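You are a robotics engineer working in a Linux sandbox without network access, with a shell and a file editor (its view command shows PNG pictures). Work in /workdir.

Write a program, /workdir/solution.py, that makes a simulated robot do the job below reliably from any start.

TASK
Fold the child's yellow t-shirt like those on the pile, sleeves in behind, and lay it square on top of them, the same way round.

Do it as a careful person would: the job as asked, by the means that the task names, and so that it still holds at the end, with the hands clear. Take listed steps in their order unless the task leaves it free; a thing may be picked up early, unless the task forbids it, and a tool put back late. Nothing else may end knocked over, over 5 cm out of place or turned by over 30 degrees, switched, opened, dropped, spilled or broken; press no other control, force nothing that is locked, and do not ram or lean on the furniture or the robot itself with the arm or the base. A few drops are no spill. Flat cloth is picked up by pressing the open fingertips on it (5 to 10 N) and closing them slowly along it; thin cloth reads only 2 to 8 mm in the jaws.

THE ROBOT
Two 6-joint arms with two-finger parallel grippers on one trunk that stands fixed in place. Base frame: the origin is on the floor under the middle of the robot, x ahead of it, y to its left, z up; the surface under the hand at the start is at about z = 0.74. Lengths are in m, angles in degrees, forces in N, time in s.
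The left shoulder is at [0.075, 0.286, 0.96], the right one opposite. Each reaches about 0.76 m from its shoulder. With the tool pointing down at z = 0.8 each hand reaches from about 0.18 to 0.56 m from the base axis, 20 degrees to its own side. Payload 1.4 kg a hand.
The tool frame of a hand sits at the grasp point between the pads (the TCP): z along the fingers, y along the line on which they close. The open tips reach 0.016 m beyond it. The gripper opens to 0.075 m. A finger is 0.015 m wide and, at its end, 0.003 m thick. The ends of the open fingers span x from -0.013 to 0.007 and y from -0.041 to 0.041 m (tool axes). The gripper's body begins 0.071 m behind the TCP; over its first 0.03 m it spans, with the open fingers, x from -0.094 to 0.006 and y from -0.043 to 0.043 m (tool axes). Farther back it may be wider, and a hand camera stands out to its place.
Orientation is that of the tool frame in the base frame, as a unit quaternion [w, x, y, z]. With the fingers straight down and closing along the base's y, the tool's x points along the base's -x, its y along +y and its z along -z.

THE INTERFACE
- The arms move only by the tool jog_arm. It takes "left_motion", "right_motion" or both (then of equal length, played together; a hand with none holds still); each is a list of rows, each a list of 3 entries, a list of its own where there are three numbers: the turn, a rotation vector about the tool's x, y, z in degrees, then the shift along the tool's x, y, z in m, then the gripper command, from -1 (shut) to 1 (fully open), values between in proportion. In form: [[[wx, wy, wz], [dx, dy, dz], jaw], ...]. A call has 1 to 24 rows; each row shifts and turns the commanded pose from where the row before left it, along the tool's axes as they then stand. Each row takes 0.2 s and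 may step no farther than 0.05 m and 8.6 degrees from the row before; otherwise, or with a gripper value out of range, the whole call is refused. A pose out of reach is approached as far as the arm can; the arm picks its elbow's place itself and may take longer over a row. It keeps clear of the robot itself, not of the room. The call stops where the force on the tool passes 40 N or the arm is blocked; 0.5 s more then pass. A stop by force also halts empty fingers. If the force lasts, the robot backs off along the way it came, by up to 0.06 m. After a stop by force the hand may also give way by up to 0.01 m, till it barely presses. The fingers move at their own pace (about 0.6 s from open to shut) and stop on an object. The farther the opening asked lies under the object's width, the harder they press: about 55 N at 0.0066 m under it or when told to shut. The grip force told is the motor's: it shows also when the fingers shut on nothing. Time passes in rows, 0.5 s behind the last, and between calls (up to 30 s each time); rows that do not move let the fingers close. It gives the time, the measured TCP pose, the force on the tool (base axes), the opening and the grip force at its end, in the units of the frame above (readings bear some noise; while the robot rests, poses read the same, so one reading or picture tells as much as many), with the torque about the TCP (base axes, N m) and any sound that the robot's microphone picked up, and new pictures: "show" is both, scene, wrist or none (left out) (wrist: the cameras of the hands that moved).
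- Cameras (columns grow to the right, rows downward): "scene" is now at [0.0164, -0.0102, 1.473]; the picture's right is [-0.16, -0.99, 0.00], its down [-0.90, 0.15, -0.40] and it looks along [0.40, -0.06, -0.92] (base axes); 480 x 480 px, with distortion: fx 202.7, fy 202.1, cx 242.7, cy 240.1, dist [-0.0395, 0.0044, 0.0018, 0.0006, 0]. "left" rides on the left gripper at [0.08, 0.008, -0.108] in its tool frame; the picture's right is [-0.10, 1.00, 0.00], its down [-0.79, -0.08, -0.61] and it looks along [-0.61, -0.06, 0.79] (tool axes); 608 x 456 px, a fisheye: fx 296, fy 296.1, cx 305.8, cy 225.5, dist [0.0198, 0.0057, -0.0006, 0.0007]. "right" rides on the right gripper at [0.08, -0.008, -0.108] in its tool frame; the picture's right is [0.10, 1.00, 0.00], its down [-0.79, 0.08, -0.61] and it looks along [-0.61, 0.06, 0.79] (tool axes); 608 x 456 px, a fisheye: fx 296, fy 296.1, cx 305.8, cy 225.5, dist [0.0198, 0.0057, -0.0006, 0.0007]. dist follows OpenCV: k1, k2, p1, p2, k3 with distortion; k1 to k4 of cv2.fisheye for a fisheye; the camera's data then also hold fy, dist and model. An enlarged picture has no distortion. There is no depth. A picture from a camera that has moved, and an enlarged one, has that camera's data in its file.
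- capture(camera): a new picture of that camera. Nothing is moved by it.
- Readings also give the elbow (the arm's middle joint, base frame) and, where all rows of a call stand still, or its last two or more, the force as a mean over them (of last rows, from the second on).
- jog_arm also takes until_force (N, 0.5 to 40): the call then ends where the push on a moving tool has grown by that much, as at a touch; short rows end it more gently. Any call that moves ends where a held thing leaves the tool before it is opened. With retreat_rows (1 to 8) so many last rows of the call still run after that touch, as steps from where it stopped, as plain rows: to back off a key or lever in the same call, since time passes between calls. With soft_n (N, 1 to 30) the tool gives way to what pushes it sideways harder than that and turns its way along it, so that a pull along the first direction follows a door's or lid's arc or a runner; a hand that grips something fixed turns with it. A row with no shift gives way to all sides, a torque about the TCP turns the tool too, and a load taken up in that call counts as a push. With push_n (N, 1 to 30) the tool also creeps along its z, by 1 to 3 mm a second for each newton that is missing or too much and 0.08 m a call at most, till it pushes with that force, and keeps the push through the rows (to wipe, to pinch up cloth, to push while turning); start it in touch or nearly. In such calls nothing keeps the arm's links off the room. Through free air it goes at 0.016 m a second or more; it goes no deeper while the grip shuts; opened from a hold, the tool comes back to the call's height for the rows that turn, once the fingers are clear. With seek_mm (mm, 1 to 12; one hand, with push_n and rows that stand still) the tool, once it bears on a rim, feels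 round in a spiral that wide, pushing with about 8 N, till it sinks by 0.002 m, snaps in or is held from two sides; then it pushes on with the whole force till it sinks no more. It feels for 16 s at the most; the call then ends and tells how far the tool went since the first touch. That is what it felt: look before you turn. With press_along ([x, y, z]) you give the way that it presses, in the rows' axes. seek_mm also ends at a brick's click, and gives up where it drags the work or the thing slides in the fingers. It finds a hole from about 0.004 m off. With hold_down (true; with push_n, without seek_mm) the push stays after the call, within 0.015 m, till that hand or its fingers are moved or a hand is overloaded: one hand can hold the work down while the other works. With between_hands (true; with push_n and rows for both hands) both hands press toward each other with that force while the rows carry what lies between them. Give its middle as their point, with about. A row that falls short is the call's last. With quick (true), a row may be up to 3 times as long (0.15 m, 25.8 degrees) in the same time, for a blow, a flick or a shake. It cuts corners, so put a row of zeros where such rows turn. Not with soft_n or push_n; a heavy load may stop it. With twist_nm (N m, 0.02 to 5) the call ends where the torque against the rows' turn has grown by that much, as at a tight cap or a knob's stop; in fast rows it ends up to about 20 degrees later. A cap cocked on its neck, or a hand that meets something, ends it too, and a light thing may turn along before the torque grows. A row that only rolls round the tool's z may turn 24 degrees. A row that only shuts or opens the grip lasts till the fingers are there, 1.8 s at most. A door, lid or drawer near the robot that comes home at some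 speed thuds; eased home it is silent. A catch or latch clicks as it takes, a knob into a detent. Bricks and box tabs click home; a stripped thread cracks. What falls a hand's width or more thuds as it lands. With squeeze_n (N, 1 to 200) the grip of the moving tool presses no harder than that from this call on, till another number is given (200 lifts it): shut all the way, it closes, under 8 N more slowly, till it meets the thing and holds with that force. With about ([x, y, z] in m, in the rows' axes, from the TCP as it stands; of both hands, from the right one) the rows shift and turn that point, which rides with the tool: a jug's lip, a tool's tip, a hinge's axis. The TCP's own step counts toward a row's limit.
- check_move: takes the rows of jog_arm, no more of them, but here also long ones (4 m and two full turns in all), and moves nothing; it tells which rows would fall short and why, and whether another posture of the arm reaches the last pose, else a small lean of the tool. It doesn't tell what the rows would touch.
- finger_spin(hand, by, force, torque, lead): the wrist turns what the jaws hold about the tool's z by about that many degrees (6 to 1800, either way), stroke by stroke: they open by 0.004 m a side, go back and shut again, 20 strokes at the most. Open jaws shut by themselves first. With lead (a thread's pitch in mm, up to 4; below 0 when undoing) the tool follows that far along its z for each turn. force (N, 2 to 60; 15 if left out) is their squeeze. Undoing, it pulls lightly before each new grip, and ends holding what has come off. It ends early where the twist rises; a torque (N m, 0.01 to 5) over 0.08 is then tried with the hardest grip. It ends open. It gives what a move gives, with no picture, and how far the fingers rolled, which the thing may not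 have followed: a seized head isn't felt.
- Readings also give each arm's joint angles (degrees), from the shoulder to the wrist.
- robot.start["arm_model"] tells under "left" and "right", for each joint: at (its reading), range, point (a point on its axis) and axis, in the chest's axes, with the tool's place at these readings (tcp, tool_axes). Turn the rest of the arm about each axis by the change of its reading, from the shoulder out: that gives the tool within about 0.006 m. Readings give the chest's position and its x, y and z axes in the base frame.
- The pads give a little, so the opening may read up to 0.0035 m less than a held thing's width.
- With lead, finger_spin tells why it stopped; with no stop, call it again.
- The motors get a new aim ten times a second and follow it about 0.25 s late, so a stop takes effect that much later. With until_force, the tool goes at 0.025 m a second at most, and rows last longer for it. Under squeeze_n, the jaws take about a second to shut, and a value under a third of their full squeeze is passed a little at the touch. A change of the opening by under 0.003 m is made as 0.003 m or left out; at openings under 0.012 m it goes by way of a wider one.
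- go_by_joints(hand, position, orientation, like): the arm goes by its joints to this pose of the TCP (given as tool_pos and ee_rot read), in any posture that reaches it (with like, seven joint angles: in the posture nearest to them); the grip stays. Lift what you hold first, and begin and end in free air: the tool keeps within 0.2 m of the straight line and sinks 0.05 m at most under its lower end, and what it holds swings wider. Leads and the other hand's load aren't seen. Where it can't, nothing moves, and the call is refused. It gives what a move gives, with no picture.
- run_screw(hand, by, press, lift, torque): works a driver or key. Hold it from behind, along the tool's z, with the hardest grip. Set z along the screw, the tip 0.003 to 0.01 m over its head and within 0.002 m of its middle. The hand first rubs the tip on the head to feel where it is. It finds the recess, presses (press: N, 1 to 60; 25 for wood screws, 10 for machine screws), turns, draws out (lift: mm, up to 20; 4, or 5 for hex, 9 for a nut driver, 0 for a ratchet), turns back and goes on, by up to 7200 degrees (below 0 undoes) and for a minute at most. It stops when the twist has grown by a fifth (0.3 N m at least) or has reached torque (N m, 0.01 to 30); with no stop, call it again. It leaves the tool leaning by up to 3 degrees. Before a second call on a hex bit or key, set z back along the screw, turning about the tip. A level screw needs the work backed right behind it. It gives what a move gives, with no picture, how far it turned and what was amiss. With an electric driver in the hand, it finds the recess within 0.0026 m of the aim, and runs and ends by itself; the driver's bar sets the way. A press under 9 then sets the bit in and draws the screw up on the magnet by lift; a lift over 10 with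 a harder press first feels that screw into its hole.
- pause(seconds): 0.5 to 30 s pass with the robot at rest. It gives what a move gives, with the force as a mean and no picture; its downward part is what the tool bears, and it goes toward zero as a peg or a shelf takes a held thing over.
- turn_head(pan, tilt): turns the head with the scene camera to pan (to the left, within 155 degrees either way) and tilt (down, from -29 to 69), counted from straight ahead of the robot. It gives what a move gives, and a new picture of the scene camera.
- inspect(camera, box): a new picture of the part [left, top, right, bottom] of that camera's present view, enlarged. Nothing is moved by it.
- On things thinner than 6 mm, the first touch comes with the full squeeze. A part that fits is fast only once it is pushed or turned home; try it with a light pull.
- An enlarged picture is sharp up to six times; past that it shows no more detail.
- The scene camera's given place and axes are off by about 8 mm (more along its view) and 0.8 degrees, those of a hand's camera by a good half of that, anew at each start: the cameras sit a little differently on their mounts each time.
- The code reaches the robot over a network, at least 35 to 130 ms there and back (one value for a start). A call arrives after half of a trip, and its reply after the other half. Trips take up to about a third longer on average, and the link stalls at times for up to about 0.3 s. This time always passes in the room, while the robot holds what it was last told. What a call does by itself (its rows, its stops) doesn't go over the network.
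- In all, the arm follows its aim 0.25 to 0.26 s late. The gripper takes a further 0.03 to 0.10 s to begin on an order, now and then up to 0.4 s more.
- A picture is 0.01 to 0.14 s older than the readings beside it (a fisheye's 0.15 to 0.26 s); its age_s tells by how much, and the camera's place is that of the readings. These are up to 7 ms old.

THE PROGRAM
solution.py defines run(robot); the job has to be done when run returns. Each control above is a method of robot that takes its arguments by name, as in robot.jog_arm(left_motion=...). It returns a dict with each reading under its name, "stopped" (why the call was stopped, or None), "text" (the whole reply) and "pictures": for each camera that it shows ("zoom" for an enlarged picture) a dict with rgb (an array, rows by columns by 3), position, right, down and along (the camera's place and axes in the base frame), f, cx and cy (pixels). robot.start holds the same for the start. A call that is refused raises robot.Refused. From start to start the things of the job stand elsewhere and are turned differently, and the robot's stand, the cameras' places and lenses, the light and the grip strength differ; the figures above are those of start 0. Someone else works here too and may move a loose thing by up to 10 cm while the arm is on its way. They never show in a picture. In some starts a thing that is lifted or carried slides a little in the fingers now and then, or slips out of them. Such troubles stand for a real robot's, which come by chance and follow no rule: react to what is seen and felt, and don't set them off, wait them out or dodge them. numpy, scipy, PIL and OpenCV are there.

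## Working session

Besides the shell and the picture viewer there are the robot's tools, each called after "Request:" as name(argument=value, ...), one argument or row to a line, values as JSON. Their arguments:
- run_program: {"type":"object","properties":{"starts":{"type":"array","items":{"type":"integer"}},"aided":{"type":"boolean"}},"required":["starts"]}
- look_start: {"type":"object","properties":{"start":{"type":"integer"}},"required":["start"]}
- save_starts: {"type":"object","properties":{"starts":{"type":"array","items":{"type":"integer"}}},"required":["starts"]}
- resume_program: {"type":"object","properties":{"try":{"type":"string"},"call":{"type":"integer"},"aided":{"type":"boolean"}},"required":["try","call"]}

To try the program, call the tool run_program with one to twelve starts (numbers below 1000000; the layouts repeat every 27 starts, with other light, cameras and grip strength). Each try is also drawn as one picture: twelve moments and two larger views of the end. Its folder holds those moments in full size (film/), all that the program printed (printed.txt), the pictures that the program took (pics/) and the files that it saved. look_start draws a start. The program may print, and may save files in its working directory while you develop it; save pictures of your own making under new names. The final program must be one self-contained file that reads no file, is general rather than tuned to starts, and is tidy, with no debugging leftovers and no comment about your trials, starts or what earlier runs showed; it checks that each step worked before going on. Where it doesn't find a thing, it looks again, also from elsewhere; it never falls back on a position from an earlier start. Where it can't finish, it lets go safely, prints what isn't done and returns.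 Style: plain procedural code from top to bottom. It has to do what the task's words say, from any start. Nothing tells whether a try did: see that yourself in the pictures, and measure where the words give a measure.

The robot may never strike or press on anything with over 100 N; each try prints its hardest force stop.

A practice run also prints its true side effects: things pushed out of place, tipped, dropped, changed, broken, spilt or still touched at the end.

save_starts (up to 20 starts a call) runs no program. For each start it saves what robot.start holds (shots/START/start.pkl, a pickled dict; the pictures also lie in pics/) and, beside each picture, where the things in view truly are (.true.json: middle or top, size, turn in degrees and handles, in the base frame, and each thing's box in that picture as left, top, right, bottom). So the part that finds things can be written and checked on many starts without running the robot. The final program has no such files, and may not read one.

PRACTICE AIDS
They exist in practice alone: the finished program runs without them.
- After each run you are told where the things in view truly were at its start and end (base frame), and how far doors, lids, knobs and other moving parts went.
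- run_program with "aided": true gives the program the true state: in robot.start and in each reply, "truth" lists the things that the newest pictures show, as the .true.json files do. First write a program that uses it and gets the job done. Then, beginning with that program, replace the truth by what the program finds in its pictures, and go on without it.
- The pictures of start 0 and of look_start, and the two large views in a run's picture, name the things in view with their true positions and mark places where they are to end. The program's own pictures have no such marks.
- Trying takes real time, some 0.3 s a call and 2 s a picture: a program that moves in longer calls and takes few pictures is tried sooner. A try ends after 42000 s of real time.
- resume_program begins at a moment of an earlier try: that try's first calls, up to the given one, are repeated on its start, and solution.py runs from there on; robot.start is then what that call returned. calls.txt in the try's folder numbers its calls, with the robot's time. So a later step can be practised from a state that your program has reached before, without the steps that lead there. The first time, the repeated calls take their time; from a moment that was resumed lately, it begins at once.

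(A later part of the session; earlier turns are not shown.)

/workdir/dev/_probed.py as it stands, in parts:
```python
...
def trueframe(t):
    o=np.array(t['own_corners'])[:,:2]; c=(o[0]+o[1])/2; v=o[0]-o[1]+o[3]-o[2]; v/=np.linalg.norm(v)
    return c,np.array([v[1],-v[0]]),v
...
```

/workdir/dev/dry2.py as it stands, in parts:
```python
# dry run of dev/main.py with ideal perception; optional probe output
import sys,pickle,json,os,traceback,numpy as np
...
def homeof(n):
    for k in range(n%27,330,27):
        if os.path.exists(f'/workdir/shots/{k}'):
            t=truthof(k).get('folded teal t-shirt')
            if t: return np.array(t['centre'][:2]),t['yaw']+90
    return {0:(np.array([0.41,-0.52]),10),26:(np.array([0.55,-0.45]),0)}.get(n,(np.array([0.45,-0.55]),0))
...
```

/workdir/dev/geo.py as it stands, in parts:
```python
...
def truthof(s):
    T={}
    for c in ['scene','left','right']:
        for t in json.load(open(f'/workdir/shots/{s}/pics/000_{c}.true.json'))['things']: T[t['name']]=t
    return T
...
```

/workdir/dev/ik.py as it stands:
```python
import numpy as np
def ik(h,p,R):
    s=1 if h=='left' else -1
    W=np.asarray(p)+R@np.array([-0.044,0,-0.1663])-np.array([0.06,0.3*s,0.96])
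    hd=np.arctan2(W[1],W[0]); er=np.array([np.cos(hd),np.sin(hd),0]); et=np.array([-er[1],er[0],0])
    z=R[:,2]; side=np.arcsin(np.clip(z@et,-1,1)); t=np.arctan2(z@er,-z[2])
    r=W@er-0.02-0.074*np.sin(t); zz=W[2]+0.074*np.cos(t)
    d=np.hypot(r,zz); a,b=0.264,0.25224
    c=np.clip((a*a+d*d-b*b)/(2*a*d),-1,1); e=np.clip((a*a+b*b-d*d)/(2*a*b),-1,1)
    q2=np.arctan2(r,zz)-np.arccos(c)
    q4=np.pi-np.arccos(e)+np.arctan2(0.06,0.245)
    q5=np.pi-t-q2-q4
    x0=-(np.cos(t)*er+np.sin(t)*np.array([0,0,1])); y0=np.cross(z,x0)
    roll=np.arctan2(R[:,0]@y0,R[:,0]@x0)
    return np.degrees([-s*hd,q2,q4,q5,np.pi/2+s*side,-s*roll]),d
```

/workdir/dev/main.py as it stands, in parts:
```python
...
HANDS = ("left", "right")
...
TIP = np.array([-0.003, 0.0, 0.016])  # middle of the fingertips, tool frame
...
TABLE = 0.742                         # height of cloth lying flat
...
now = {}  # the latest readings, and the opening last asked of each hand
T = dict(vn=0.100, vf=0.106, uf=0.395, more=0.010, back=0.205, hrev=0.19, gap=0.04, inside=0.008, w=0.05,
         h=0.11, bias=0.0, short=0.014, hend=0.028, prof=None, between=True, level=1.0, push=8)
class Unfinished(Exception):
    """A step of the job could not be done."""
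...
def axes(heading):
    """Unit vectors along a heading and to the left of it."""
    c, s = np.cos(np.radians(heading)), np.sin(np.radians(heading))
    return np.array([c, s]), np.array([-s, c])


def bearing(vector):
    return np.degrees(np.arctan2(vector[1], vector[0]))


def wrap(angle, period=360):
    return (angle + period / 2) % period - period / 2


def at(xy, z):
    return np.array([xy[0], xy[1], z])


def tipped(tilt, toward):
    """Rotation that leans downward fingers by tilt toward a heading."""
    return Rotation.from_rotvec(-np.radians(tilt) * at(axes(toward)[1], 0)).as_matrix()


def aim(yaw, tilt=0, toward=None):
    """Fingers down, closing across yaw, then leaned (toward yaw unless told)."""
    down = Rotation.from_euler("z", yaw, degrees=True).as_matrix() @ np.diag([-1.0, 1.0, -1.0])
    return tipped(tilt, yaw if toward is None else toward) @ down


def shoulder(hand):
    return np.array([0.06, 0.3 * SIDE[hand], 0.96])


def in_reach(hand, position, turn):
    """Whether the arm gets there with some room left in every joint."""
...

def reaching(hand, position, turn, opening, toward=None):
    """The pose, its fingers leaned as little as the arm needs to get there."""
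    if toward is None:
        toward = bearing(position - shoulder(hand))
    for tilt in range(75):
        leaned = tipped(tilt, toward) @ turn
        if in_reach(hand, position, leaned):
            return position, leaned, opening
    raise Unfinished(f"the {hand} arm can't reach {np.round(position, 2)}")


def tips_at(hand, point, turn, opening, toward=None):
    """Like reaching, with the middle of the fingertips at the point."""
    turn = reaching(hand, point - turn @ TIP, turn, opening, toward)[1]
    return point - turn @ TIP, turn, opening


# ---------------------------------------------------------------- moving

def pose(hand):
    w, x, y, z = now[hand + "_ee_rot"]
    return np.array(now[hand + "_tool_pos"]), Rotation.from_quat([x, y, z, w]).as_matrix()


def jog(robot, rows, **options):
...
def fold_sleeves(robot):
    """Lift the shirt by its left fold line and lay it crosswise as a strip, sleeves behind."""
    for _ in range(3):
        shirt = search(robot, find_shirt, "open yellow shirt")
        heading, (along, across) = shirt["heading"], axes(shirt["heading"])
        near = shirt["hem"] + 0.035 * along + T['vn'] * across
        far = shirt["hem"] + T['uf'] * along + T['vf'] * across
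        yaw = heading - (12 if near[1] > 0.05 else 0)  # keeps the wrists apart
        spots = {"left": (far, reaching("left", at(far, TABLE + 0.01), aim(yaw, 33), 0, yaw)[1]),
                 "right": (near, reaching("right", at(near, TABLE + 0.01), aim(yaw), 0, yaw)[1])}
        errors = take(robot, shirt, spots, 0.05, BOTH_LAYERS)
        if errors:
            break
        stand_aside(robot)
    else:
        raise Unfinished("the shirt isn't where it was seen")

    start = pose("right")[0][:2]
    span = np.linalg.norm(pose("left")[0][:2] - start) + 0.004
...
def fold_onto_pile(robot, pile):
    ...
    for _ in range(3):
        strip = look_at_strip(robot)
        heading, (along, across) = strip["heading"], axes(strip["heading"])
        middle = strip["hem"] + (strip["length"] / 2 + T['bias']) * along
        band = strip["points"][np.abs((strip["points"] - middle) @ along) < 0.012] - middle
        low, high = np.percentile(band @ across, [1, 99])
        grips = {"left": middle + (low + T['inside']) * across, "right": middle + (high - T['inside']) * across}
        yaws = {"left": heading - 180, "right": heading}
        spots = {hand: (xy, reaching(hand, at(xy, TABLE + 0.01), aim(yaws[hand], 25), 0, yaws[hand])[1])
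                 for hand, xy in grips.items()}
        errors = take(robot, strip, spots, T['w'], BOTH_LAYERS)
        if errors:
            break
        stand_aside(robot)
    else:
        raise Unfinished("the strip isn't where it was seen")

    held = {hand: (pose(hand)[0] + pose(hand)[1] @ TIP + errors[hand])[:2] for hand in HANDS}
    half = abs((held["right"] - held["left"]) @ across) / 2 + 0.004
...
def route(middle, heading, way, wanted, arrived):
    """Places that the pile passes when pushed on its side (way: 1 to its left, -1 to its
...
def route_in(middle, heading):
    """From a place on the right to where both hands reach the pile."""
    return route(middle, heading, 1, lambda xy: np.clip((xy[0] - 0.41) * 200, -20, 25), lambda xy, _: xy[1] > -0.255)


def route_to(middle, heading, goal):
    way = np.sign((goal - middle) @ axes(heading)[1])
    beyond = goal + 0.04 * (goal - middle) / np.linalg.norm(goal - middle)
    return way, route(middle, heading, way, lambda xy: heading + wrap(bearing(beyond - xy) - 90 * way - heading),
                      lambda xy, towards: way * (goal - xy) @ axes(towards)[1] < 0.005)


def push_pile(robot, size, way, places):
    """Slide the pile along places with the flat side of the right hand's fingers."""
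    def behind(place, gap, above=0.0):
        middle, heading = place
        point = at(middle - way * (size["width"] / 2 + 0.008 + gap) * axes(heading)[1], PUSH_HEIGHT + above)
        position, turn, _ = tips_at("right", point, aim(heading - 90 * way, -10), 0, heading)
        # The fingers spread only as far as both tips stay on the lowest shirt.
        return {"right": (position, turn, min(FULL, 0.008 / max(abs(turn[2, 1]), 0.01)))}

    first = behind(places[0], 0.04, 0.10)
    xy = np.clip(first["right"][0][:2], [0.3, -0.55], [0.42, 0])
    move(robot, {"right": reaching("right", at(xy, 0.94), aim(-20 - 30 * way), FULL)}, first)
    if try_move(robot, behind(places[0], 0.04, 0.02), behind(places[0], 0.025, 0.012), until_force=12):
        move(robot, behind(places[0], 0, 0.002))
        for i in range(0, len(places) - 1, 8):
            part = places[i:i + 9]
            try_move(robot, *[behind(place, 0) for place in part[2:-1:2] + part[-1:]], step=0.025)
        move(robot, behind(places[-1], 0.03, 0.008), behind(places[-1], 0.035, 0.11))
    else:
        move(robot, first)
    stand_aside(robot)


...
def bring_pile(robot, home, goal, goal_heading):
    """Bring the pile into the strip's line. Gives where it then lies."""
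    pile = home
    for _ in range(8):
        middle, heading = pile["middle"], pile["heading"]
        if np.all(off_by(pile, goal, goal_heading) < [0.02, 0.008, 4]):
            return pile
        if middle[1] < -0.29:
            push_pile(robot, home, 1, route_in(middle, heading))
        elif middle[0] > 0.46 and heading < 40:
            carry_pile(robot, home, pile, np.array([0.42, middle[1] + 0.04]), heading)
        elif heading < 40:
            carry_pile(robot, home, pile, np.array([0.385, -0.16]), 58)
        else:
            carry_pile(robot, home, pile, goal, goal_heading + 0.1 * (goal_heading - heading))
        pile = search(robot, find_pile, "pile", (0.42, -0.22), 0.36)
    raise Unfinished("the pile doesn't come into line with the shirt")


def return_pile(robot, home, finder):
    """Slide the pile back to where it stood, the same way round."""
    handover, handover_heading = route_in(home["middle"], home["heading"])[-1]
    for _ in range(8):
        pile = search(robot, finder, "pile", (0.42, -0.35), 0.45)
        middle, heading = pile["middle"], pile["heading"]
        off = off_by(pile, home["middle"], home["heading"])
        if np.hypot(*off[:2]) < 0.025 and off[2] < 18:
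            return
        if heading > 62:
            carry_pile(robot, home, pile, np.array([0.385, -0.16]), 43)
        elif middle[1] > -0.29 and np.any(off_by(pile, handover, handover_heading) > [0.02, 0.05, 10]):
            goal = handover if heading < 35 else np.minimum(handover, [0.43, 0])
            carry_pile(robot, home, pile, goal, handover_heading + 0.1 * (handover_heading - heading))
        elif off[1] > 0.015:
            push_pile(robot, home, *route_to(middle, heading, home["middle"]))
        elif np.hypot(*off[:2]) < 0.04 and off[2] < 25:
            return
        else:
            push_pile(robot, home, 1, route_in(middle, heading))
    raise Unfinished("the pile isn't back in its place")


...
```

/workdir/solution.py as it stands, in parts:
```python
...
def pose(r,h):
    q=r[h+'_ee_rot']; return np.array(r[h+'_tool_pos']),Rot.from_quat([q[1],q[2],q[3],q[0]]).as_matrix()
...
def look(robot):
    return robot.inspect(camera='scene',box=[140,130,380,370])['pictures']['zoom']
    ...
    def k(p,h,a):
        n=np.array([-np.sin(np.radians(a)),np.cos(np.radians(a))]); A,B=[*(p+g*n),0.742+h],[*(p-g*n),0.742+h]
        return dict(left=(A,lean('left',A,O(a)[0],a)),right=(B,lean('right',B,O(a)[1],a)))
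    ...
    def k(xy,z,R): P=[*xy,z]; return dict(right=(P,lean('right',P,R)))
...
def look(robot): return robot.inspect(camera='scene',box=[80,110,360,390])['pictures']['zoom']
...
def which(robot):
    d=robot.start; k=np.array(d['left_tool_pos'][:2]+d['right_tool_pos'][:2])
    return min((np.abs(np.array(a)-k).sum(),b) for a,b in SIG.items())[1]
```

```bash
cd /workdir; cat dev/e11.py
```

```text
def rect(P,ref=0):
    (cx,cy),(a,b),t=cv2.minAreaRect((P*1000).astype(np.float32)); t=(t-ref+45)%90-45+ref
    u,v=uv(t); U,V=P@u,P@v; u0,u1=np.percentile(U,[0.1,99.9]); v0,v1=np.percentile(V,[2,98])
    return u*(u0+u1)/2+v*(v0+v1)/2,t,u,v,u1-u0,(v1-v0)/0.96
def yellow_pts(pic,z=0.748):
    res=0.002; x1,y1=0.75,0.6
    f=cv2.GaussianBlur(topview(pic,z,0.1,x1,-0.75,y1,res),(0,0),0.8).astype(float)+3; R,G,B=f[...,0],f[...,1],f[...,2]
    m=((G>0.64*R)&(B<0.56*G)&(G>30)&(G<1.6*R)).astype(np.uint8)
    m=m&cv2.dilate(cv2.morphologyEx(m,cv2.MORPH_OPEN,np.ones((13,13))),np.ones((17,17)))
    cs,_=cv2.findContours(m,cv2.RETR_EXTERNAL,cv2.CHAIN_APPROX_NONE); k=max(cs,key=cv2.contourArea)
    m=np.zeros_like(m); cv2.drawContours(m,[k],0,1,-1); ij=np.argwhere(m)
    return np.c_[x1-ij[:,0]*res,y1-ij[:,1]*res]
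def aside(robot,look=False):
    move(robot,dict(left=([0.14,0.60,1.0],ori(70)),right=([0.22,-0.52,0.98],ori(-40))),step=0.048)
def look(robot): return robot.inspect(camera='scene',box=[80,110,360,390])['pictures']['zoom']
def xstrip(robot,th=85,un=0.035,uf=0.39,hrev=0.19,extra=0.02,back=0.205,ratio=1.15,more=0.017,hy=0.035):
    c,u,v=trueframe(things(robot.start)['yellow t-shirt']); t=np.degrees(np.arctan2(u[1],u[0]))
    pn=c+un*u+0.095*v; pf=c+uf*u+0.095*v; N,F='right','left'
    toe=12 if pn[1]>0.05 else 0
    RN=lean(N,[*pn,0.76],ori(t-toe),t-toe); RF=lean(F,[*pf,0.76],ori(t-toe),t-toe,33)
    move(robot,{F:([0.5,0.25,0.9],RF),N:([0.27,-0.12,0.88],ori(0))},step=0.048)
    pinch(robot,**{N:(pn,RN),F:(pf,RF)})
    a=np.array(S['r'][N+'_tool_pos'])[:2]; L=uf-un+0.004
    d,n=uv(th); P0=np.array([max(0.375,c[0]+0.075),hy])+un*d+0.095*n
    def k(p,ang,h,m=0,tf=20):
        d,n=uv(ang); q=p+d*L-m*n; A,B=[*p,0.742+h],[*q,0.742+h+m]
        return {N:(A,lean(N,A,ori(ang))),F:(B,lean(F,B,ori(ang,tf)))}
    def kk(y,h,m=0): return k(P0+n*y,th,h,m)
    x=max(a[0],0.25)
    checked(robot,k(a-0.05*v,t,0.09,0,33),k(np.array([x,a[1]*0.5-0.06]),t+5,0.2,0,33),k(np.array([0.26,-0.08]),20,0.31,0,33),k(np.array([0.27,-0.10]),45,0.36,0,30),k(np.array([0.30,-0.04]),70,0.37,0,25),kk(-back+ratio*(0.37-hrev),0.37,more*0.5),step=0.035,show='scene'); log('top')
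    checked(robot,*[kk(-back+ratio*(h-hrev),h,more) for h in np.linspace(0.37,hrev,4)[1:]],step=0.033); log('reverse')
    hs=np.linspace(hrev,0.035,4)[1:]
    checked(robot,*[kk(-back+(back-extra)*(hrev-h)/(hrev-0.035),h,more*(h-0.035)/(hrev-0.035)) for h in hs],kk(0,0.028),step=0.03); log('laid')
    move(robot,{h:(None,None,jaw(0.03)) for h in HANDS},*still(HANDS,1),kk(0.02,0.045),kk(0.025,0.12)); log('released')
    move(robot,{F:([0.25,0.5,0.97],ori(75)),N:([0.3,-0.15,0.95],ori(30))},step=0.048)
    aside(robot)
def tips(c,ax,half,z):
    """both shut hands, their points at half from c along the axis ax (0: the left hand is at +y)"""
    k={}; v=uv(ax)[1]
    for h,s in zip(HANDS,(1,-1)):
        p=np.array([*(c+s*half*v),z]); R0=ori(ax,32,ax-90*s)
        R=lean(h,p-R0@[0,0,0.016],R0,ax); k[h]=(p-R@[-0.003,0,0.016],R,-1)
    return k
def pinch(robot,w=0.05,z=0.743,push=8,nclose=3,show=None,hover=0.04,vertical=False,**g):
    def at(h,dz):
        xy,R=g[h]; t=R@np.array([-0.003,0,0.016])
        return ([xy[0]-t[0],xy[1]-t[1],z+tipz(R,w)+dz],R,jaw(w))
    checked(robot,{h:at(h,hover) for h in g},step=0.048)
    move(robot,{h:at(h,0.004) for h in g}); log('above')
    sync()
    js=[jaw(w)]*4+list(np.linspace(jaw(w),-1,nclose+1)[1:])
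    kw={'show':show} if show else {}
    d=sum(-g[h][1][2] for h in g)
    if vertical: kw['press_along']=(d/np.linalg.norm(d)).tolist()
    r=play(robot,{h:[(*S[h],j) for j in js] for h in g},push_n=push,**kw); log('pinched')
    for h in g: S[h+'j']=-1
def onward(robot,*keys,step=0.025,**kw):
    for h in keys[0]:
        p,R=pose(S['r'],h); S[h]=(np.array([*S[h][0][:2],p[2]]),S[h][1])
    return play(robot,curve(keys,step),**kw)
def shove(robot,path,side,z=0.767):
    def k(c,psi,back,z):
        p=c-side*uv(psi)[1]*(0.0945+0.011+back); P=[*p,z]
        return dict(right=(P,lean('right',P,ori(psi-90*side,-8)),1))
    c,psi=path[0]
    move(robot,dict(right=([0.35,-0.45,0.93],ori(-50*side,10))),step=0.048)
    checked(robot,k(c,psi,0.045,0.85),k(c,psi,0.045,z+0.02),k(c,psi,0.025,z+0.012),step=0.045); log('beside')
    move(robot,k(c,psi,0.01,z+0.003),k(c,psi,0,z+0.002)); log('touch')
    for i in range(0,len(path)-1,8):
        part=path[i:i+9]; move(robot,*[k(c,psi,0,z) for c,psi in part[2:-1:2]+part[-1:]],step=0.025); log('pushed')
    note('planned',path[-1]); c,psi=S['end']=path[-1]
    move(robot,k(c,psi,0.025,0.775),k(c,psi,0.03,0.88))
def carry(robot,c,psi,c1,psi1,between=False,bite=0.01,z=0.753):
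    q=90 if psi+psi1>100 else 0; half=(0.1145 if q else 0.0945)+0.003; a,b=psi-q,psi1-q
    checked(robot,tips(c,a,half+0.05,0.87),step=0.048)
    checked(robot,tips(c,a,half+0.035,0.80),tips(c,a,half+0.03,z+0.015),tips(c,a,half+0.015,z+0.008),step=0.04); log('beside')
    n=int(max(abs(b-a)/10,np.linalg.norm(c1-c)/0.035))+1
    if between: bite=0.002
    keys=[tips(c+(c1-c)*s,a+(b-a)*s,half-bite,z) for s in np.arange(0,n+1)/n]
    t=check(robot,*keys)['text']
    if 'short' in t: note('CHECK',t[:400])
    move(robot,keys[0]); log('clamped')
    if between: onward(robot,*keys[1:],push_n=6,between_hands=True); log('carried')
    else:
        for i in range(1,n+1,3): onward(robot,*keys[i:i+3]); log('carried')
    note('planned',c1,psi1)
    move(robot,tips(c1,b,half+0.018,z+0.006),tips(c1,b,half+0.03,0.87)); S['end']=(c1,psi1)
def truth(r=None):
    for n,t in things(r or S['r']).items():
        if 'shirt' in n: note('   TRUTH',n,{k:v for k,v in t.items() if k in('centre','own_corners','neck','yaw','top_z')})
def clow(robot,off,prof,gap=0.04,inside=0.008,w=0.05,between=False,top=0.222,hend=0.068):
    P=yellow_pts(look(robot))+off
    if type(robot).__name__ in('Fake','Rec'): P=np.array([S['hem']+a*uv(85)[0]+b*uv(85)[1] for a in np.arange(0,0.452,0.004) for b in np.arange(-0.094,0.095,0.004)])
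    cs,t,u,v,L,W=rect(P,85); note('strip',cs,t,L,W)
    goal=cs-u*(L/2+gap+0.1145)
    c,psi=ptrue(robot)
    if c[1]<-0.28:
        path=route(c,psi,np.array([0.42,-0.23]),10); shove(robot,path,1); aside(robot); c,psi=ptrue(robot)
    if psi<45:
        carry(robot,c,psi,np.array([0.385,min(goal[1],-0.15)]),55,between); aside(robot); c,psi=ptrue(robot)
    carry(robot,c,psi,goal,t,between); aside(robot); c,psi=ptrue(robot)
    if abs((c-goal)@v)>0.008 or abs(psi-t)>4:
        carry(robot,c,psi,goal,t,between); aside(robot); c,psi=ptrue(robot)
    look(robot)
    m=cs+u*(L/2-top); a,b=edges(P,m,u,v); A,B=m+(a-inside)*v,m+(b+inside)*v; m=(A+B)/2
    RR=lean('right',[*A,0.76],ori(t),t,28); RL=lean('left',[*B,0.76],ori(t-180),t-180,28)
    move(robot,dict(left=([0.4,0.42,0.95],ori(-20,10)),right=([0.33,-0.1,0.93],ori(40,15))),dict(left=([*(B+0.04*u),0.86],RL),right=([*(A-0.04*u),0.86],RR)),step=0.048)
    pinch(robot,w=w,z=0.745,left=(B,RL),right=(A,RR),show='wrist',vertical=True)
    g=np.linalg.norm(np.subtract(S['r']['left_tool_pos'],S['r']['right_tool_pos'])[:2])/2+0.004
    e=c-0.10*uv(psi)[0]; D=np.linalg.norm(e-m)
    def k(s,h,gg=0):
        p=m+(e-m)*s/D; an=t+(psi-t)*min(s/D,1); n=uv(an)[1]; A,B=[*(p+(g+gg)*n),0.742+h],[*(p-(g+gg)*n),0.742+h]
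        return dict(right=(A,lean('right',A,ori(an),an,int(30-15*min(s/D,1)))),left=(B,lean('left',B,ori(an-180),an-180,20)))
    keys=[k(s if s>0 else D+s,h) for s,h in prof]
    checked(robot,*keys[:3],step=0.025,show='both'); log('half'); truth()
    checked(robot,*keys[3:],k(D,hend),step=0.025,show='both'); log('laid'); truth()
    move(robot,*opened(robot,HANDS,0.03),k(D,hend+0.012,0.015),k(D,0.15,0.03)); log('released')
    move(robot,dict(left=([0.4,0.2,0.98],ori(-30,10)),right=([0.28,-0.4,0.97],ori(20))),step=0.048); aside(robot)
def run(robot):
    init(robot); n=which(robot)
    robot.turn_head(pan=0,tilt=60); off=scene_off(robot)
    S['hem']=np.array([max(0.375,trueframe(things(robot.start)['yellow t-shirt'])[0][0]+0.075),0.035])
    def flat(h): return [(h*0.6,h*0.8),(h*1.1,h),(0.26,h),(-0.10,h),(-0.03,max(0.08,h*0.7))]
    V={0:dict(prof=flat(0.085)),1:dict(prof=flat(0.11),between=True),4:dict(prof=flat(0.14)),
       5:dict(prof=[(0.08,0.09),(0.15,0.15),(0.24,0.19),(-0.13,0.16),(-0.03,0.085)],gap=0.03,between=True),
       6:dict(prof=[(0.05,0.06),(0.1,0.08),(0.24,0.10),(-0.12,0.15),(-0.03,0.09)]),
       8:dict(prof=flat(0.11),inside=0.018,w=0.065),9:dict(prof=flat(0.11),inside=0.0,between=True),12:dict(prof=flat(0.11),inside=0.03),
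       14:dict(prof=flat(0.14),inside=0.018,w=0.06,between=True),21:dict(prof=flat(0.085),inside=0.018,w=0.06),24:dict(prof=flat(0.11),gap=0.06),3:dict(prof=flat(0.11))}
    xstrip(robot); clow(robot,off,**V[n])
    r=robot.inspect(camera='scene',box=[200,170,360,330]); truth(r); ptrue(robot)
    note('real',time.time()-S['t0'],S['r']['time_s'])
```

```bash
cd /workdir; cat > /tmp/t.py <<'EOF'
import sys; sys.path.insert(0,'/workdir/dev')
from dry2 import *
for n in range(27):
    c,u,v=trueframe(truthof(n)['yellow t-shirt']); m,h=homeof(n)
    print(n,c.round(3),round(M.bearing(u)),'near',(c+0.035*u+0.1*v).round(2),'far',(c+0.395*u+0.106*v).round(2),'pile',m.round(2),round(h))
EOF
python3 /tmp/t.py; python3 -c "
import pickle,json
d=pickle.load(open('/workdir/shots/0/start.pkl','rb')); print(json.dumps(d['arm_model']['right'])[:1500])"
```

```text
0 [ 0.168 -0.06 ] 0 near [0.2  0.04] far [0.56 0.05] pile [ 0.41 -0.52] 10
1 [0.22  0.041] -2 near [0.26 0.14] far [0.62 0.14] pile [ 0.37 -0.4 ] -3
2 [ 0.268 -0.004] -3 near [0.31 0.09] far [0.67 0.08] pile [ 0.43 -0.46] 29
3 [ 0.256 -0.02 ] 1 near [0.29 0.08] far [0.65 0.09] pile [ 0.35 -0.46] 3
4 [ 0.19  -0.006] -1 near [0.23 0.09] far [0.59 0.09] pile [ 0.42 -0.44] -15
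5 [ 0.208 -0.029] 4 near [0.24 0.07] far [0.59 0.1 ] pile [ 0.44 -0.39] 25
6 [ 0.23  -0.012] 1 near [0.26 0.09] far [0.62 0.1 ] pile [ 0.36 -0.46] -11
7 [ 0.234 -0.048] 0 near [0.27 0.05] far [0.63 0.05] pile [ 0.39 -0.47] 2
8 [0.22  0.026] 4 near [0.25 0.13] far [0.61 0.16] pile [ 0.35 -0.42] 11
9 [0.198 0.018] 2 near [0.23 0.12] far [0.59 0.13] pile [ 0.39 -0.41] -4
10 [0.325 0.088] 2 near [0.36 0.19] far [0.72 0.21] pile [ 0.55 -0.33] -21
11 [ 0.212 -0.126] 1 near [ 0.25 -0.03] far [ 0.61 -0.01] pile [ 0.41 -0.58] 20
12 [ 0.188 -0.038] -5 near [0.23 0.06] far [0.59 0.04] pile [ 0.32 -0.52] -14
13 [ 0.279 -0.008] -2 near [0.32 0.09] far [0.68 0.09] pile [ 0.42 -0.44] -11
14 [0.212 0.078] -2 near [0.25 0.18] far [0.61 0.17] pile [ 0.43 -0.3 ] 3
15 [ 0.258 -0.132] 0 near [ 0.29 -0.03] far [ 0.65 -0.03] pile [ 0.38 -0.51] -7
16 [ 0.264 -0.104] 0 near [ 0.3 -0. ] far [0.66 0.  ] pile [ 0.44 -0.54] -4
17 [ 0.278 -0.088] -5 near [0.32 0.01] far [ 0.68 -0.01] pile [ 0.53 -0.51] 8
18 [ 0.281 -0.104] -2 near [ 0.32 -0.  ] far [ 0.68 -0.01] pile [ 0.53 -0.52] -20
19 [0.246 0.078] 1 near [0.28 0.18] far [0.64 0.19] pile [ 0.54 -0.35] 25
20 [ 0.204 -0.068] 0 near [0.24 0.03] far [0.6  0.04] pile [ 0.37 -0.46] -5
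21 [ 0.19  -0.036] 4 near [0.22 0.07] far [0.58 0.09] pile [ 0.33 -0.38] 7
22 [ 0.215 -0.063] -3 near [0.25 0.04] far [0.61 0.02] pile [ 0.36 -0.42] -23
23 [0.252 0.104] -2 near [0.29 0.2 ] far [0.65 0.2 ] pile [ 0.37 -0.26] 10
24 [ 0.178 -0.027] 1 near [0.21 0.07] far [0.57 0.09] pile [ 0.41 -0.44] -24
25 [0.218 0.042] -2 near [0.26 0.14] far [0.62 0.13] pile [ 0.38 -0.39] -23
26 [ 0.184 -0.078] 1 near [0.22 0.02] far [0.58 0.03] pile [ 0.47 -0.47] -25
{"at": [29.55, 13.11, 0.0, 91.54, 74.98, 89.54, 28.98], "range": [[-148.0, 173.0], [-88.0, 118.0], [0.0, 0.0], [2.0, 175.0], [-88.0, 88.0], [2.0, 178.0], [-118.0, 118.0]], "point": [[0.06, -0.3, -0.0409], [0.0774, -0.2901, 0.0], [0.0774, -0.2901, 0.0], [0.1295, -0.2606, 0.2571], [0.3489, -0.1362, 0.2532], [0.3837, -0.1165, 0.1795], [0.3494, -0.1356, 0.1439]], "axis": [[0.0, 0.0, 1.0], [-0.4931, 0.87, 0.0], [0.0, 0.0, 0.0], [-0.4931, 0.87, 0.0], [-0.4931, 0.87, 0.0], [-0.8699, -0.4931, -0.0065], [0.0017, 0.0102, -0.9999]], "slides": [false, false, false, false, false, false, false], "tcp": [0.3056, -0.1347, 0.0128], "tool_axes": [[-1.0, -0.0099, -0.0018], [-0.0099, 0.9999, 0.0102], [0.0017, 0.0102, -0.9999]]}
```

```bash
cd /workdir; python3 - <<'EOF'
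s=open('dev/main.py').read()
old=s[s.index("def reaching(hand"):s.index("def tips_at(")]
new='''def reaching(hand, position, turn, opening, toward=None):
    """The pose, its fingers leaned as little as the arm needs to get there, and as nearly
    toward a heading as that allows."""
    outward = bearing(position - shoulder(hand))
    aside = 0 if toward is None else wrap(toward - outward)
    for share, most in ((1, 30), (0.7, 30), (0.4, 30), (0, 75)):
        for tilt in range(most):
            leaned = tipped(tilt, outward + share * aside) @ turn
            if in_reach(hand, position, leaned):
                return position, leaned, opening
    raise Unfinished(f"the {hand} arm can't reach {np.round(position, 2)}")


def pinching(hand, xy, yaw, tilt):
    """The turn nearest to aim(yaw, tilt) that reaches the cloth at xy with both fingertips level."""
    options = [(lean, swing) for lean in range(0, 40, 2) for swing in range(-30, 31, 5)]
    for lean, swing in sorted(options, key=lambda option: option[0] + abs(option[1])):
        turn = aim(yaw + swing, tilt + lean)
        if in_reach(hand, at(xy, TABLE + 0.01) - turn @ TIP, turn):
            return xy, turn
    raise Unfinished(f"the {hand} arm can't reach the cloth at {np.round(xy, 2)}")


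'''
s=s.replace(old,new)
s=s.replace('''        spots = {"left": (far, reaching("left", at(far, TABLE + 0.01), aim(yaw, 33), 0, yaw)[1]),
                 "right": (near, reaching("right", at(near, TABLE + 0.01), aim(yaw), 0, yaw)[1])}
''','''        spots = {"left": pinching("left", far, yaw, 33), "right": pinching("right", near, yaw, 0)}
''')
s=s.replace('''        spots = {hand: (xy, reaching(hand, at(xy, TABLE + 0.01), aim(yaws[hand], 25), 0, yaws[hand])[1])
                 for hand, xy in grips.items()}
''','''        spots = {hand: pinching(hand, grips[hand], yaws[hand], 25) for hand in HANDS}
''')
s=s.replace("np.array([0.385, -0.16]), 58)","np.array([0.39, -0.15]), 53)")
open('dev/main.py','w').write(s)
EOF
python3 dev/dry2.py -v 2>&1 | cut -c1-250 | head -70
```

```text
0 [ 0.41 -0.52] 10 t 123 bad 0 UNFINISHED the right arm can't reach [ 0.28 -0.26  0.77] push[ 0.41 -0.25]-1 carry[ 0.39 -0.15]48 carry[ 0.36 -0.12]85
1 [ 0.37 -0.4 ] -3 t 121 bad 0 UNFINISHED the right arm can't reach [ 0.28 -0.26  0.77] push[ 0.39 -0.25]-5 carry[ 0.39 -0.15]47 carry[ 0.36 -0.12]85
2 [ 0.43 -0.46] 29 t 122 bad 0 UNFINISHED the right arm can't reach [ 0.28 -0.26  0.77] push[ 0.4  -0.25]-1 carry[ 0.39 -0.15]48 carry[ 0.36 -0.12]85
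3 [ 0.35 -0.46] 3 t 121 bad 0 UNFINISHED the right arm can't reach [ 0.28 -0.26  0.77] push[ 0.38 -0.25]-6 carry[ 0.39 -0.15]47 carry[ 0.36 -0.12]85
4 [ 0.42 -0.44] -15 t 122 bad 0 UNFINISHED the right arm can't reach [ 0.28 -0.26  0.77] push[ 0.42 -0.25]3 carry[ 0.39 -0.15]48 carry[ 0.36 -0.12]85
5 [ 0.44 -0.39] 25 t 120 bad 0 UNFINISHED the right arm can't reach [ 0.28 -0.26  0.77] push[ 0.42 -0.25]2 carry[ 0.39 -0.15]48 carry[ 0.36 -0.12]85
6 [ 0.36 -0.46] -11 t 121 bad 0 UNFINISHED the right arm can't reach [ 0.28 -0.26  0.77] push[ 0.39 -0.25]-5 carry[ 0.39 -0.15]47 carry[ 0.36 -0.12]85
7 [ 0.39 -0.47] 2 t 121 bad 0 UNFINISHED the right arm can't reach [ 0.28 -0.26  0.77] push[ 0.4  -0.25]-2 carry[ 0.39 -0.15]47 carry[ 0.36 -0.12]85
8 [ 0.35 -0.42] 11 t 121 bad 0 UNFINISHED the right arm can't reach [ 0.28 -0.26  0.77] push[ 0.37 -0.25]-9 carry[ 0.39 -0.15]47 carry[ 0.36 -0.12]85
9 [ 0.39 -0.41] -4 t 120 bad 0 UNFINISHED the right arm can't reach [ 0.28 -0.26  0.77] push[ 0.4  -0.25]-2 carry[ 0.39 -0.15]47 carry[ 0.36 -0.12]85
10 [ 0.55 -0.33] -21 t 135 bad 0 UNFINISHED the right arm can't reach [ 0.28 -0.26  0.77] push[ 0.57 -0.25]-3 carry[ 0.42 -0.21]-3 carry[ 0.39 -0.15]47 carry[ 0.39 -0.12]85
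11 [ 0.41 -0.58] 20 t 124 bad 0 UNFINISHED the right arm can't reach [ 0.28 -0.26  0.77] push[ 0.41 -0.25]-1 carry[ 0.39 -0.15]48 carry[ 0.36 -0.12]85
12 [ 0.32 -0.52] -14 t 123 bad 0 UNFINISHED the right arm can't reach [ 0.28 -0.26  0.77] push[ 0.38 -0.25]-7 carry[ 0.39 -0.15]47 carry[ 0.36 -0.12]85
13 [ 0.42 -0.44] -11 t 121 bad 0 UNFINISHED the right arm can't reach [ 0.28 -0.26  0.77] push[ 0.42 -0.25]1 carry[ 0.39 -0.15]48 carry[ 0.36 -0.12]85
14 [ 0.43 -0.3 ] 3 t 120 bad 0 UNFINISHED the right arm can't reach [ 0.28 -0.26  0.77] push[ 0.43 -0.25]4 carry[ 0.39 -0.15]48 carry[ 0.36 -0.12]85
15 [ 0.38 -0.51] -7 t 121 bad 0 UNFINISHED the right arm can't reach [ 0.28 -0.26  0.77] push[ 0.4  -0.25]-3 carry[ 0.39 -0.15]47 carry[ 0.36 -0.12]85
16 [ 0.44 -0.54] -4 t 122 bad 0 UNFINISHED the right arm can't reach [ 0.28 -0.26  0.77] push[ 0.42 -0.25]3 carry[ 0.39 -0.15]48 carry[ 0.36 -0.12]85
17 [ 0.53 -0.51] 8 t 122 bad 0 UNFINISHED the right arm can't reach [ 0.28 -0.26  0.77] push[ 0.46 -0.25]10 carry[ 0.39 -0.15]49 carry[ 0.36 -0.12]85
18 [ 0.53 -0.52] -20 t 137 bad 0 UNFINISHED the right arm can't reach [ 0.28 -0.26  0.77] push[ 0.49 -0.25]17 carry[ 0.42 -0.21]17 carry[ 0.39 -0.15]49 carry[ 0.36 -0.12]85
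19 [ 0.54 -0.35] 25 t 135 bad 0 UNFINISHED the right arm can't reach [ 0.28 -0.26  0.77] push[ 0.5  -0.25]18 carry[ 0.42 -0.21]18 carry[ 0.39 -0.15]50 carry[ 0.36 -0.12]85
20 [ 0.37 -0.46] -5 t 121 bad 0 UNFINISHED the right arm can't reach [ 0.28 -0.26  0.77] push[ 0.39 -0.25]-4 carry[ 0.39 -0.15]47 carry[ 0.36 -0.12]85
21 [ 0.33 -0.38] 7 t 120 bad 0 UNFINISHED the right arm can't reach [ 0.28 -0.26  0.77] push[ 0.35 -0.25]-13 carry[ 0.39 -0.15]46 carry[ 0.36 -0.12]85
22 [ 0.36 -0.42] -23 t 121 bad 0 UNFINISHED the right arm can't reach [ 0.28 -0.26  0.77] push[ 0.39 -0.25]-4 carry[ 0.39 -0.15]47 carry[ 0.36 -0.12]85
23 [ 0.37 -0.26] 10 t 109 bad 0 UNFINISHED the right arm can't reach [ 0.28 -0.26  0.77] carry[ 0.39 -0.15]49 carry[ 0.36 -0.12]85
24 [ 0.41 -0.44] -24 t 122 bad 0 UNFINISHED the right arm can't reach [ 0.28 -0.26  0.77] push[ 0.42 -0.25]3 carry[ 0.39 -0.15]48 carry[ 0.36 -0.12]85
25 [ 0.38 -0.39] -23 t 121 bad 0 UNFINISHED the right arm can't reach [ 0.28 -0.26  0.77] push[ 0.4  -0.25]-3 carry[ 0.39 -0.15]47 carry[ 0.36 -0.12]85
26 [ 0.47 -0.47] -25 t 136 bad 0 UNFINISHED the right arm can't reach [ 0.28 -0.26  0.77] push[ 0.47 -0.25]13 carry[ 0.42 -0.21]13 carry[ 0.39 -0.15]49 carry[ 0.36 -0.12]85
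```

```bash
cd /workdir; python3 - <<'EOF'
s=open('dev/main.py').read()
s=s.replace("        for tilt in range(most):\n","        for tilt in sorted(range(-20, most), key=abs):\n")
s=s.replace("np.array([0.39, -0.15]), 53)","np.array([0.405, -0.15]), 54)").replace("np.array([0.385, -0.16]), 43)","np.array([0.405, -0.15]), 44)")
open('dev/main.py','w').write(s)
EOF
python3 dev/dry2.py -v 2>&1 | cut -c1-250 | sed 's/\[ /[/g' | head -70
```

```text
0 [0.41 -0.52] 10 t 163 bad 0  push[0.41 -0.25]-1 carry[0.4  -0.15]49 carry[0.36 -0.12]85 carry[0.4  -0.15]48 carry[0.41 -0.25]-0 push[0.41 -0.52]-0
1 [0.37 -0.4 ] -3 t 158 bad 0  push[0.39 -0.25]-5 carry[0.4  -0.15]48 carry[0.36 -0.12]85 carry[0.4  -0.15]48 carry[0.39 -0.25]-5 push[0.37 -0.4 ]-6
2 [0.43 -0.46] 29 t 161 bad 0  push[0.4  -0.25]-1 carry[0.4  -0.15]48 carry[0.36 -0.12]85 carry[0.4  -0.15]48 carry[0.4  -0.25]-1 push[0.43 -0.47]7
3 [0.35 -0.46] 3 t 160 bad 0  push[0.38 -0.25]-6 carry[0.4  -0.15]48 carry[0.36 -0.12]85 carry[0.4  -0.15]48 carry[0.38 -0.25]-6 push[0.35 -0.46]-7
4 [0.42 -0.44] -15 t 160 bad 0  push[0.42 -0.25]3 carry[0.4  -0.15]49 carry[0.36 -0.12]85 carry[0.4  -0.15]48 carry[0.42 -0.25]3 push[0.42 -0.44]-0
5 [0.44 -0.39] 25 t 158 bad 0  push[0.42 -0.25]2 carry[0.4  -0.15]49 carry[0.36 -0.12]85 carry[0.4  -0.15]48 carry[0.42 -0.25]2 push[0.44 -0.39]9
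6 [0.36 -0.46] -11 t 160 bad 0  push[0.39 -0.25]-5 carry[0.4  -0.15]48 carry[0.36 -0.12]85 carry[0.4  -0.15]48 carry[0.39 -0.25]-4 push[0.36 -0.46]-7
7 [0.39 -0.47] 2 t 159 bad 0  push[0.4  -0.25]-2 carry[0.4  -0.15]48 carry[0.36 -0.12]85 carry[0.4  -0.15]48 carry[0.4  -0.25]-2 push[0.39 -0.47]-3
8 [0.35 -0.42] 11 t 159 bad 0  push[0.37 -0.25]-9 carry[0.4  -0.15]48 carry[0.36 -0.12]85 carry[0.4  -0.15]48 carry[0.37 -0.25]-9 push[0.35 -0.42]-5
9 [0.39 -0.41] -4 t 158 bad 0  push[0.4  -0.25]-2 carry[0.4  -0.15]48 carry[0.36 -0.12]85 carry[0.4  -0.15]48 carry[0.4  -0.25]-2 push[0.39 -0.41]-3
10 [0.55 -0.33] -21 t 186 bad 0  push[0.57 -0.25]-3 carry[0.42 -0.21]-3 carry[0.4  -0.15]48 carry[0.39 -0.12]85 carry[0.4  -0.15]48 carry[0.43 -0.25]-2 carry[0.57 -0.25]-3 push[0.55 -0.33]-12
11 [0.41 -0.58] 20 t 165 bad 0  push[0.41 -0.25]-1 carry[0.4  -0.15]49 carry[0.36 -0.12]85 carry[0.4  -0.15]48 carry[0.41 -0.25]-0 push[0.41 -0.58]1
12 [0.32 -0.52] -14 t 162 bad 0  push[0.38 -0.25]-7 carry[0.4  -0.15]48 carry[0.36 -0.12]85 carry[0.4  -0.15]48 carry[0.38 -0.25]-7 push[0.32 -0.52]-12
13 [0.42 -0.44] -11 t 160 bad 0  push[0.42 -0.25]1 carry[0.4  -0.15]49 carry[0.36 -0.12]85 carry[0.4  -0.15]48 carry[0.42 -0.25]2 push[0.42 -0.44]0
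14 [0.43 -0.3 ] 3 t 156 bad 0  push[0.43 -0.25]4 carry[0.4  -0.15]49 carry[0.36 -0.12]85 carry[0.4  -0.15]48 carry[0.43 -0.25]5 push[0.43 -0.3 ]5
15 [0.38 -0.51] -7 t 161 bad 0  push[0.4  -0.25]-3 carry[0.4  -0.15]48 carry[0.36 -0.12]85 carry[0.4  -0.15]48 carry[0.4  -0.25]-2 push[0.38 -0.51]-4
16 [0.44 -0.54] -4 t 162 bad 0  push[0.42 -0.25]3 carry[0.4  -0.15]49 carry[0.36 -0.12]85 carry[0.4  -0.15]48 carry[0.42 -0.25]3 push[0.44 -0.54]4
17 [0.53 -0.51] 8 t 178 bad 0  push[0.46 -0.25]10 carry[0.4  -0.15]50 carry[0.36 -0.12]85 carry[0.4  -0.15]48 carry[0.43 -0.25]11 carry[0.46 -0.25]10 push[0.53 -0.51]15
18 [0.53 -0.52] -20 t 259 bad 0 UNFINISHED the pile isn't back in its place push[0.49 -0.25]17 carry[0.42 -0.21]17 carry[0.4  -0.15]50 carry[0.36 -0.12]85 carry[0.4  -0.15]48 carry[0.43 -0.25]17 carry[0.49 -0.25]17 push[0.53 -0.52]8 push[0.
19 [0.54 -0.35] 25 t 189 bad 0  push[0.5  -0.25]18 carry[0.42 -0.21]18 carry[0.4  -0.15]50 carry[0.36 -0.12]85 carry[0.4  -0.15]48 carry[0.43 -0.25]18 carry[0.5  -0.25]18 push[0.54 -0.35]22
20 [0.37 -0.46] -5 t 160 bad 0  push[0.39 -0.25]-4 carry[0.4  -0.15]48 carry[0.36 -0.12]85 carry[0.4  -0.15]48 carry[0.39 -0.25]-4 push[0.37 -0.46]-6
21 [0.33 -0.38] 7 t 157 bad 0  push[0.35 -0.25]-13 carry[0.4  -0.15]47 carry[0.36 -0.12]85 carry[0.4  -0.15]48 carry[0.35 -0.25]-12 push[0.33 -0.38]-7
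22 [0.36 -0.42] -23 t 159 bad 0  push[0.39 -0.25]-4 carry[0.4  -0.15]48 carry[0.36 -0.12]85 carry[0.4  -0.15]48 carry[0.39 -0.25]-4 push[0.36 -0.42]-9
23 [0.37 -0.26] 10 t 131 bad 0  carry[0.4  -0.15]50 carry[0.36 -0.12]85 carry[0.4  -0.15]48 carry[0.36 -0.25]8
24 [0.41 -0.44] -24 t 160 bad 0  push[0.42 -0.25]3 carry[0.4  -0.15]49 carry[0.36 -0.12]85 carry[0.4  -0.15]48 carry[0.42 -0.25]4 push[0.41 -0.45]-4
25 [0.38 -0.39] -23 t 158 bad 0  push[0.4  -0.25]-3 carry[0.4  -0.15]48 carry[0.36 -0.12]85 carry[0.4  -0.15]48 carry[0.4  -0.25]-2 push[0.38 -0.39]-9
26 [0.47 -0.47] -25 t 190 bad 0  push[0.47 -0.25]13 carry[0.42 -0.21]13 carry[0.4  -0.15]50 carry[0.36 -0.12]85 carry[0.4  -0.15]48 carry[0.43 -0.25]14 carry[0.47 -0.25]13 push[0.47 -0.47]-2
```

```bash
cd /workdir; python3 - <<'EOF'
s=open('dev/main.py').read()
old=s[s.index("def route_to("):s.index("def push_pile(")]
new='''def route_to(middle, heading, goal, goal_heading):
    """The side to push on, and a curve that arrives at a place."""
    way = np.sign((goal - middle) @ axes(heading)[1])
    beyond = goal + 0.03 * way * axes(goal_heading)[1]

    def wanted(xy):
        straight = goal_heading + wrap(bearing(beyond - xy) - 90 * way - goal_heading)
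        return straight + np.clip(1.5 * (straight - goal_heading), -25, 25) * min(np.linalg.norm(goal - xy) / 0.1, 1)

    return way, route(middle, heading, way, wanted, lambda xy, towards: way * (goal - xy) @ axes(towards)[1] < 0.005)


'''
s=s.replace(old,new).replace('''route_to(middle, heading, home["middle"]))''','''route_to(middle, heading, home["middle"], home["heading"]))''')
open('dev/main.py','w').write(s)
EOF
cat > /tmp/t.py <<'EOF'
import sys; sys.path.insert(0,'/workdir/dev')
from dry2 import *
rng=np.random.default_rng(0)
for n in range(27):
    m,h=homeof(n); a,b=M.route_in(m,h)[-1]; E=[]
    for i in range(60):
        p=a+(i>0)*rng.uniform(-1,1,2)*[0.02,0.02]; q=b+(i>0)*rng.uniform(-8,8)
        e,f=M.route_to(p,q,m,h)[1][-1]; E.append([np.linalg.norm(e-m)*1000,abs(f-h)])
    E=np.array(E); print(n,m.round(2),round(h),E[0].round(),np.percentile(E,90,axis=0).round(),E.max(0).round())
EOF
python3 /tmp/t.py
```

```text
0 [ 0.41 -0.52] 10 [1. 1.] [4. 2.] [5. 2.]
1 [ 0.37 -0.4 ] -3 [0. 1.] [4. 4.] [5. 5.]
2 [ 0.43 -0.46] 29 [7. 1.] [13.  8.] [16. 15.]
3 [ 0.35 -0.46] 3 [1. 2.] [4. 2.] [6. 8.]
4 [ 0.42 -0.44] -15 [1. 3.] [7. 7.] [10. 13.]
5 [ 0.44 -0.39] 25 [3. 2.] [12. 13.] [14. 16.]
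6 [ 0.36 -0.46] -11 [0. 1.] [5. 1.] [5. 2.]
7 [ 0.39 -0.47] 2 [0. 1.] [5. 2.] [5. 3.]
8 [ 0.35 -0.42] 11 [1. 0.] [ 9. 12.] [12. 19.]
9 [ 0.39 -0.41] -4 [0. 0.] [5. 2.] [5. 5.]
10 [ 0.55 -0.33] -21 [2. 4.] [12. 16.] [27. 19.]
11 [ 0.41 -0.58] 20 [5. 2.] [5. 2.] [5. 2.]
12 [ 0.32 -0.52] -14 [0. 0.] [5. 1.] [5. 1.]
13 [ 0.42 -0.44] -11 [1. 2.] [5. 5.] [ 7. 12.]
14 [ 0.43 -0.3 ] 3 [0. 1.] [14. 12.] [18. 14.]
15 [ 0.38 -0.51] -7 [0. 0.] [5. 1.] [5. 1.]
16 [ 0.44 -0.54] -4 [1. 1.] [4. 1.] [5. 2.]
17 [ 0.53 -0.51] 8 [0. 1.] [4. 1.] [5. 2.]
18 [ 0.53 -0.52] -20 [8. 0.] [13.  8.] [16. 15.]
19 [ 0.54 -0.35] 25 [0. 1.] [5. 7.] [17. 12.]
20 [ 0.37 -0.46] -5 [0. 0.] [4. 1.] [5. 2.]
21 [ 0.33 -0.38] 7 [1. 2.] [ 7. 13.] [10. 22.]
22 [ 0.36 -0.42] -23 [1. 3.] [8. 9.] [10. 14.]
23 [ 0.37 -0.26] 10 [0. 1.] [19.  8.] [23. 14.]
24 [ 0.41 -0.44] -24 [4. 1.] [13.  9.] [17. 19.]
25 [ 0.38 -0.39] -23 [1. 1.] [ 8. 13.] [11. 15.]
26 [ 0.47 -0.47] -25 [11.  5.] [15. 12.] [17. 17.]
```

```bash
cd /workdir; cat > dev/wrap.py <<'EOF'


# ---- dev wrapper
import sys, time, traceback
np.set_printoptions(precision=3, suppress=True, linewidth=200)
T0 = time.time()
def note(*a):
    with open('log.txt', 'a') as f: print(*a, file=f)
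class Proxy:
    def __init__(s, r): s.r = r; s.start = r.start; s.Refused = r.Refused; s.n = 0
    def __getattr__(s, name):
        def call(**k):
            f = sys._getframe(1); names = []
            while f and f.f_code.co_name != 'run': names.append(f.f_code.co_name); f = f.f_back
            names = [a for a in names if a not in ('jog', 'try_move', 'move', '<dictcomp>', 'w')]
            before = {h: pose(h) for h in HANDS}
            r = getattr(s.r, name)(**k); s.n += 1
            t = f"#{s.n} {name} {'<'.join(names[:3])} t={r.get('time_s')} real={time.time()-T0:.0f}" + (f" STOP={r['stopped']}" if r.get('stopped') else '')
            if name == 'jog_arm':
                for h in HANDS:
                    if h + '_motion' not in k: continue
                    p, R = before[h]
                    for w, d, j in k[h + '_motion']: p = p + R @ d; R = R @ Rotation.from_rotvec(w, degrees=True).as_matrix()
                    q = np.array(r[h + '_tool_pos'])
                    t += f"\n     {h[0]} p={q} e={((q-p)*1000).round()} F={r[h+'_force']} w={r[h+'_grip_width']*1000:.1f}"
                if 'short' in r['text']: t += '\n     TEXT ' + ' | '.join(l for l in r['text'].split('\n') if 'short' in l)[:300]
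            note(t); return r
        return call
def spy(name, show):
    f = globals()[name]
    def w(*a, **k):
        r = f(*a, **k); note('   >', name, show(r, a)); return r
    globals()[name] = w
brief = lambda r, a: r and {k: np.round(v, 3).tolist() for k, v in r.items() if k not in ('edges', 'points', 'top')}
for _n in ('find_shirt', 'find_strip', 'find_pile', 'find_loaded_pile'): spy(_n, brief)
spy('hand_error', lambda r, a: (a[1], 'ok' if r else 'BAD', now.get('fit') and ((now['fit'][1][:3]*1000).round(), np.degrees(now['fit'][1][3:]).round(1), np.round(now['fit'][2:], 2))))
spy('carry_pile', lambda r, a: ('goal', a[3], round(a[4])))
spy('push_pile', lambda r, a: ('goal', a[3][-1][0], round(a[3][-1][1])))
job = run
def run(robot):
    n = which(robot); T.update(VAR.get(n, {})); note('variant', n, VAR.get(n))
    robot = Proxy(robot)
    try: job(robot)
    except Exception as e:
        note('FAIL', traceback.format_exc()[-900:]); print('FAIL', e)
    try: look(robot, (0.42, -0.35), 0.45)
    except Exception: pass
    note('END', now['time_s'], round(time.time() - T0))
EOF
python3 dev/dry2.py -p 0 3 10 11 14 19 23 18 2 | cut -c1-200; ls -la solution.py
```

```text
0 [ 0.41 -0.52] 10 t 164 bad 0  6
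3 [ 0.35 -0.46] 3 t 160 bad 0  6
10 [ 0.55 -0.33] -21 t 186 bad 0  8
11 [ 0.41 -0.58] 20 t 157 bad 0 UNFINISHED the right arm can't reach [ 0.37 -0.45  0.77] 5
14 [ 0.43 -0.3 ] 3 t 156 bad 0  6
19 [ 0.54 -0.35] 25 t 189 bad 0  8
23 [ 0.37 -0.26] 10 t 131 bad 0  4
18 [ 0.53 -0.52] -20 t 192 bad 0  8
2 [ 0.43 -0.46] 29 t 153 bad 0 UNFINISHED the right arm can't reach [ 0.38 -0.37  0.77] 5
-rw-r--r-- 1 agent agent 215102 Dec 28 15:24 solution.py
```

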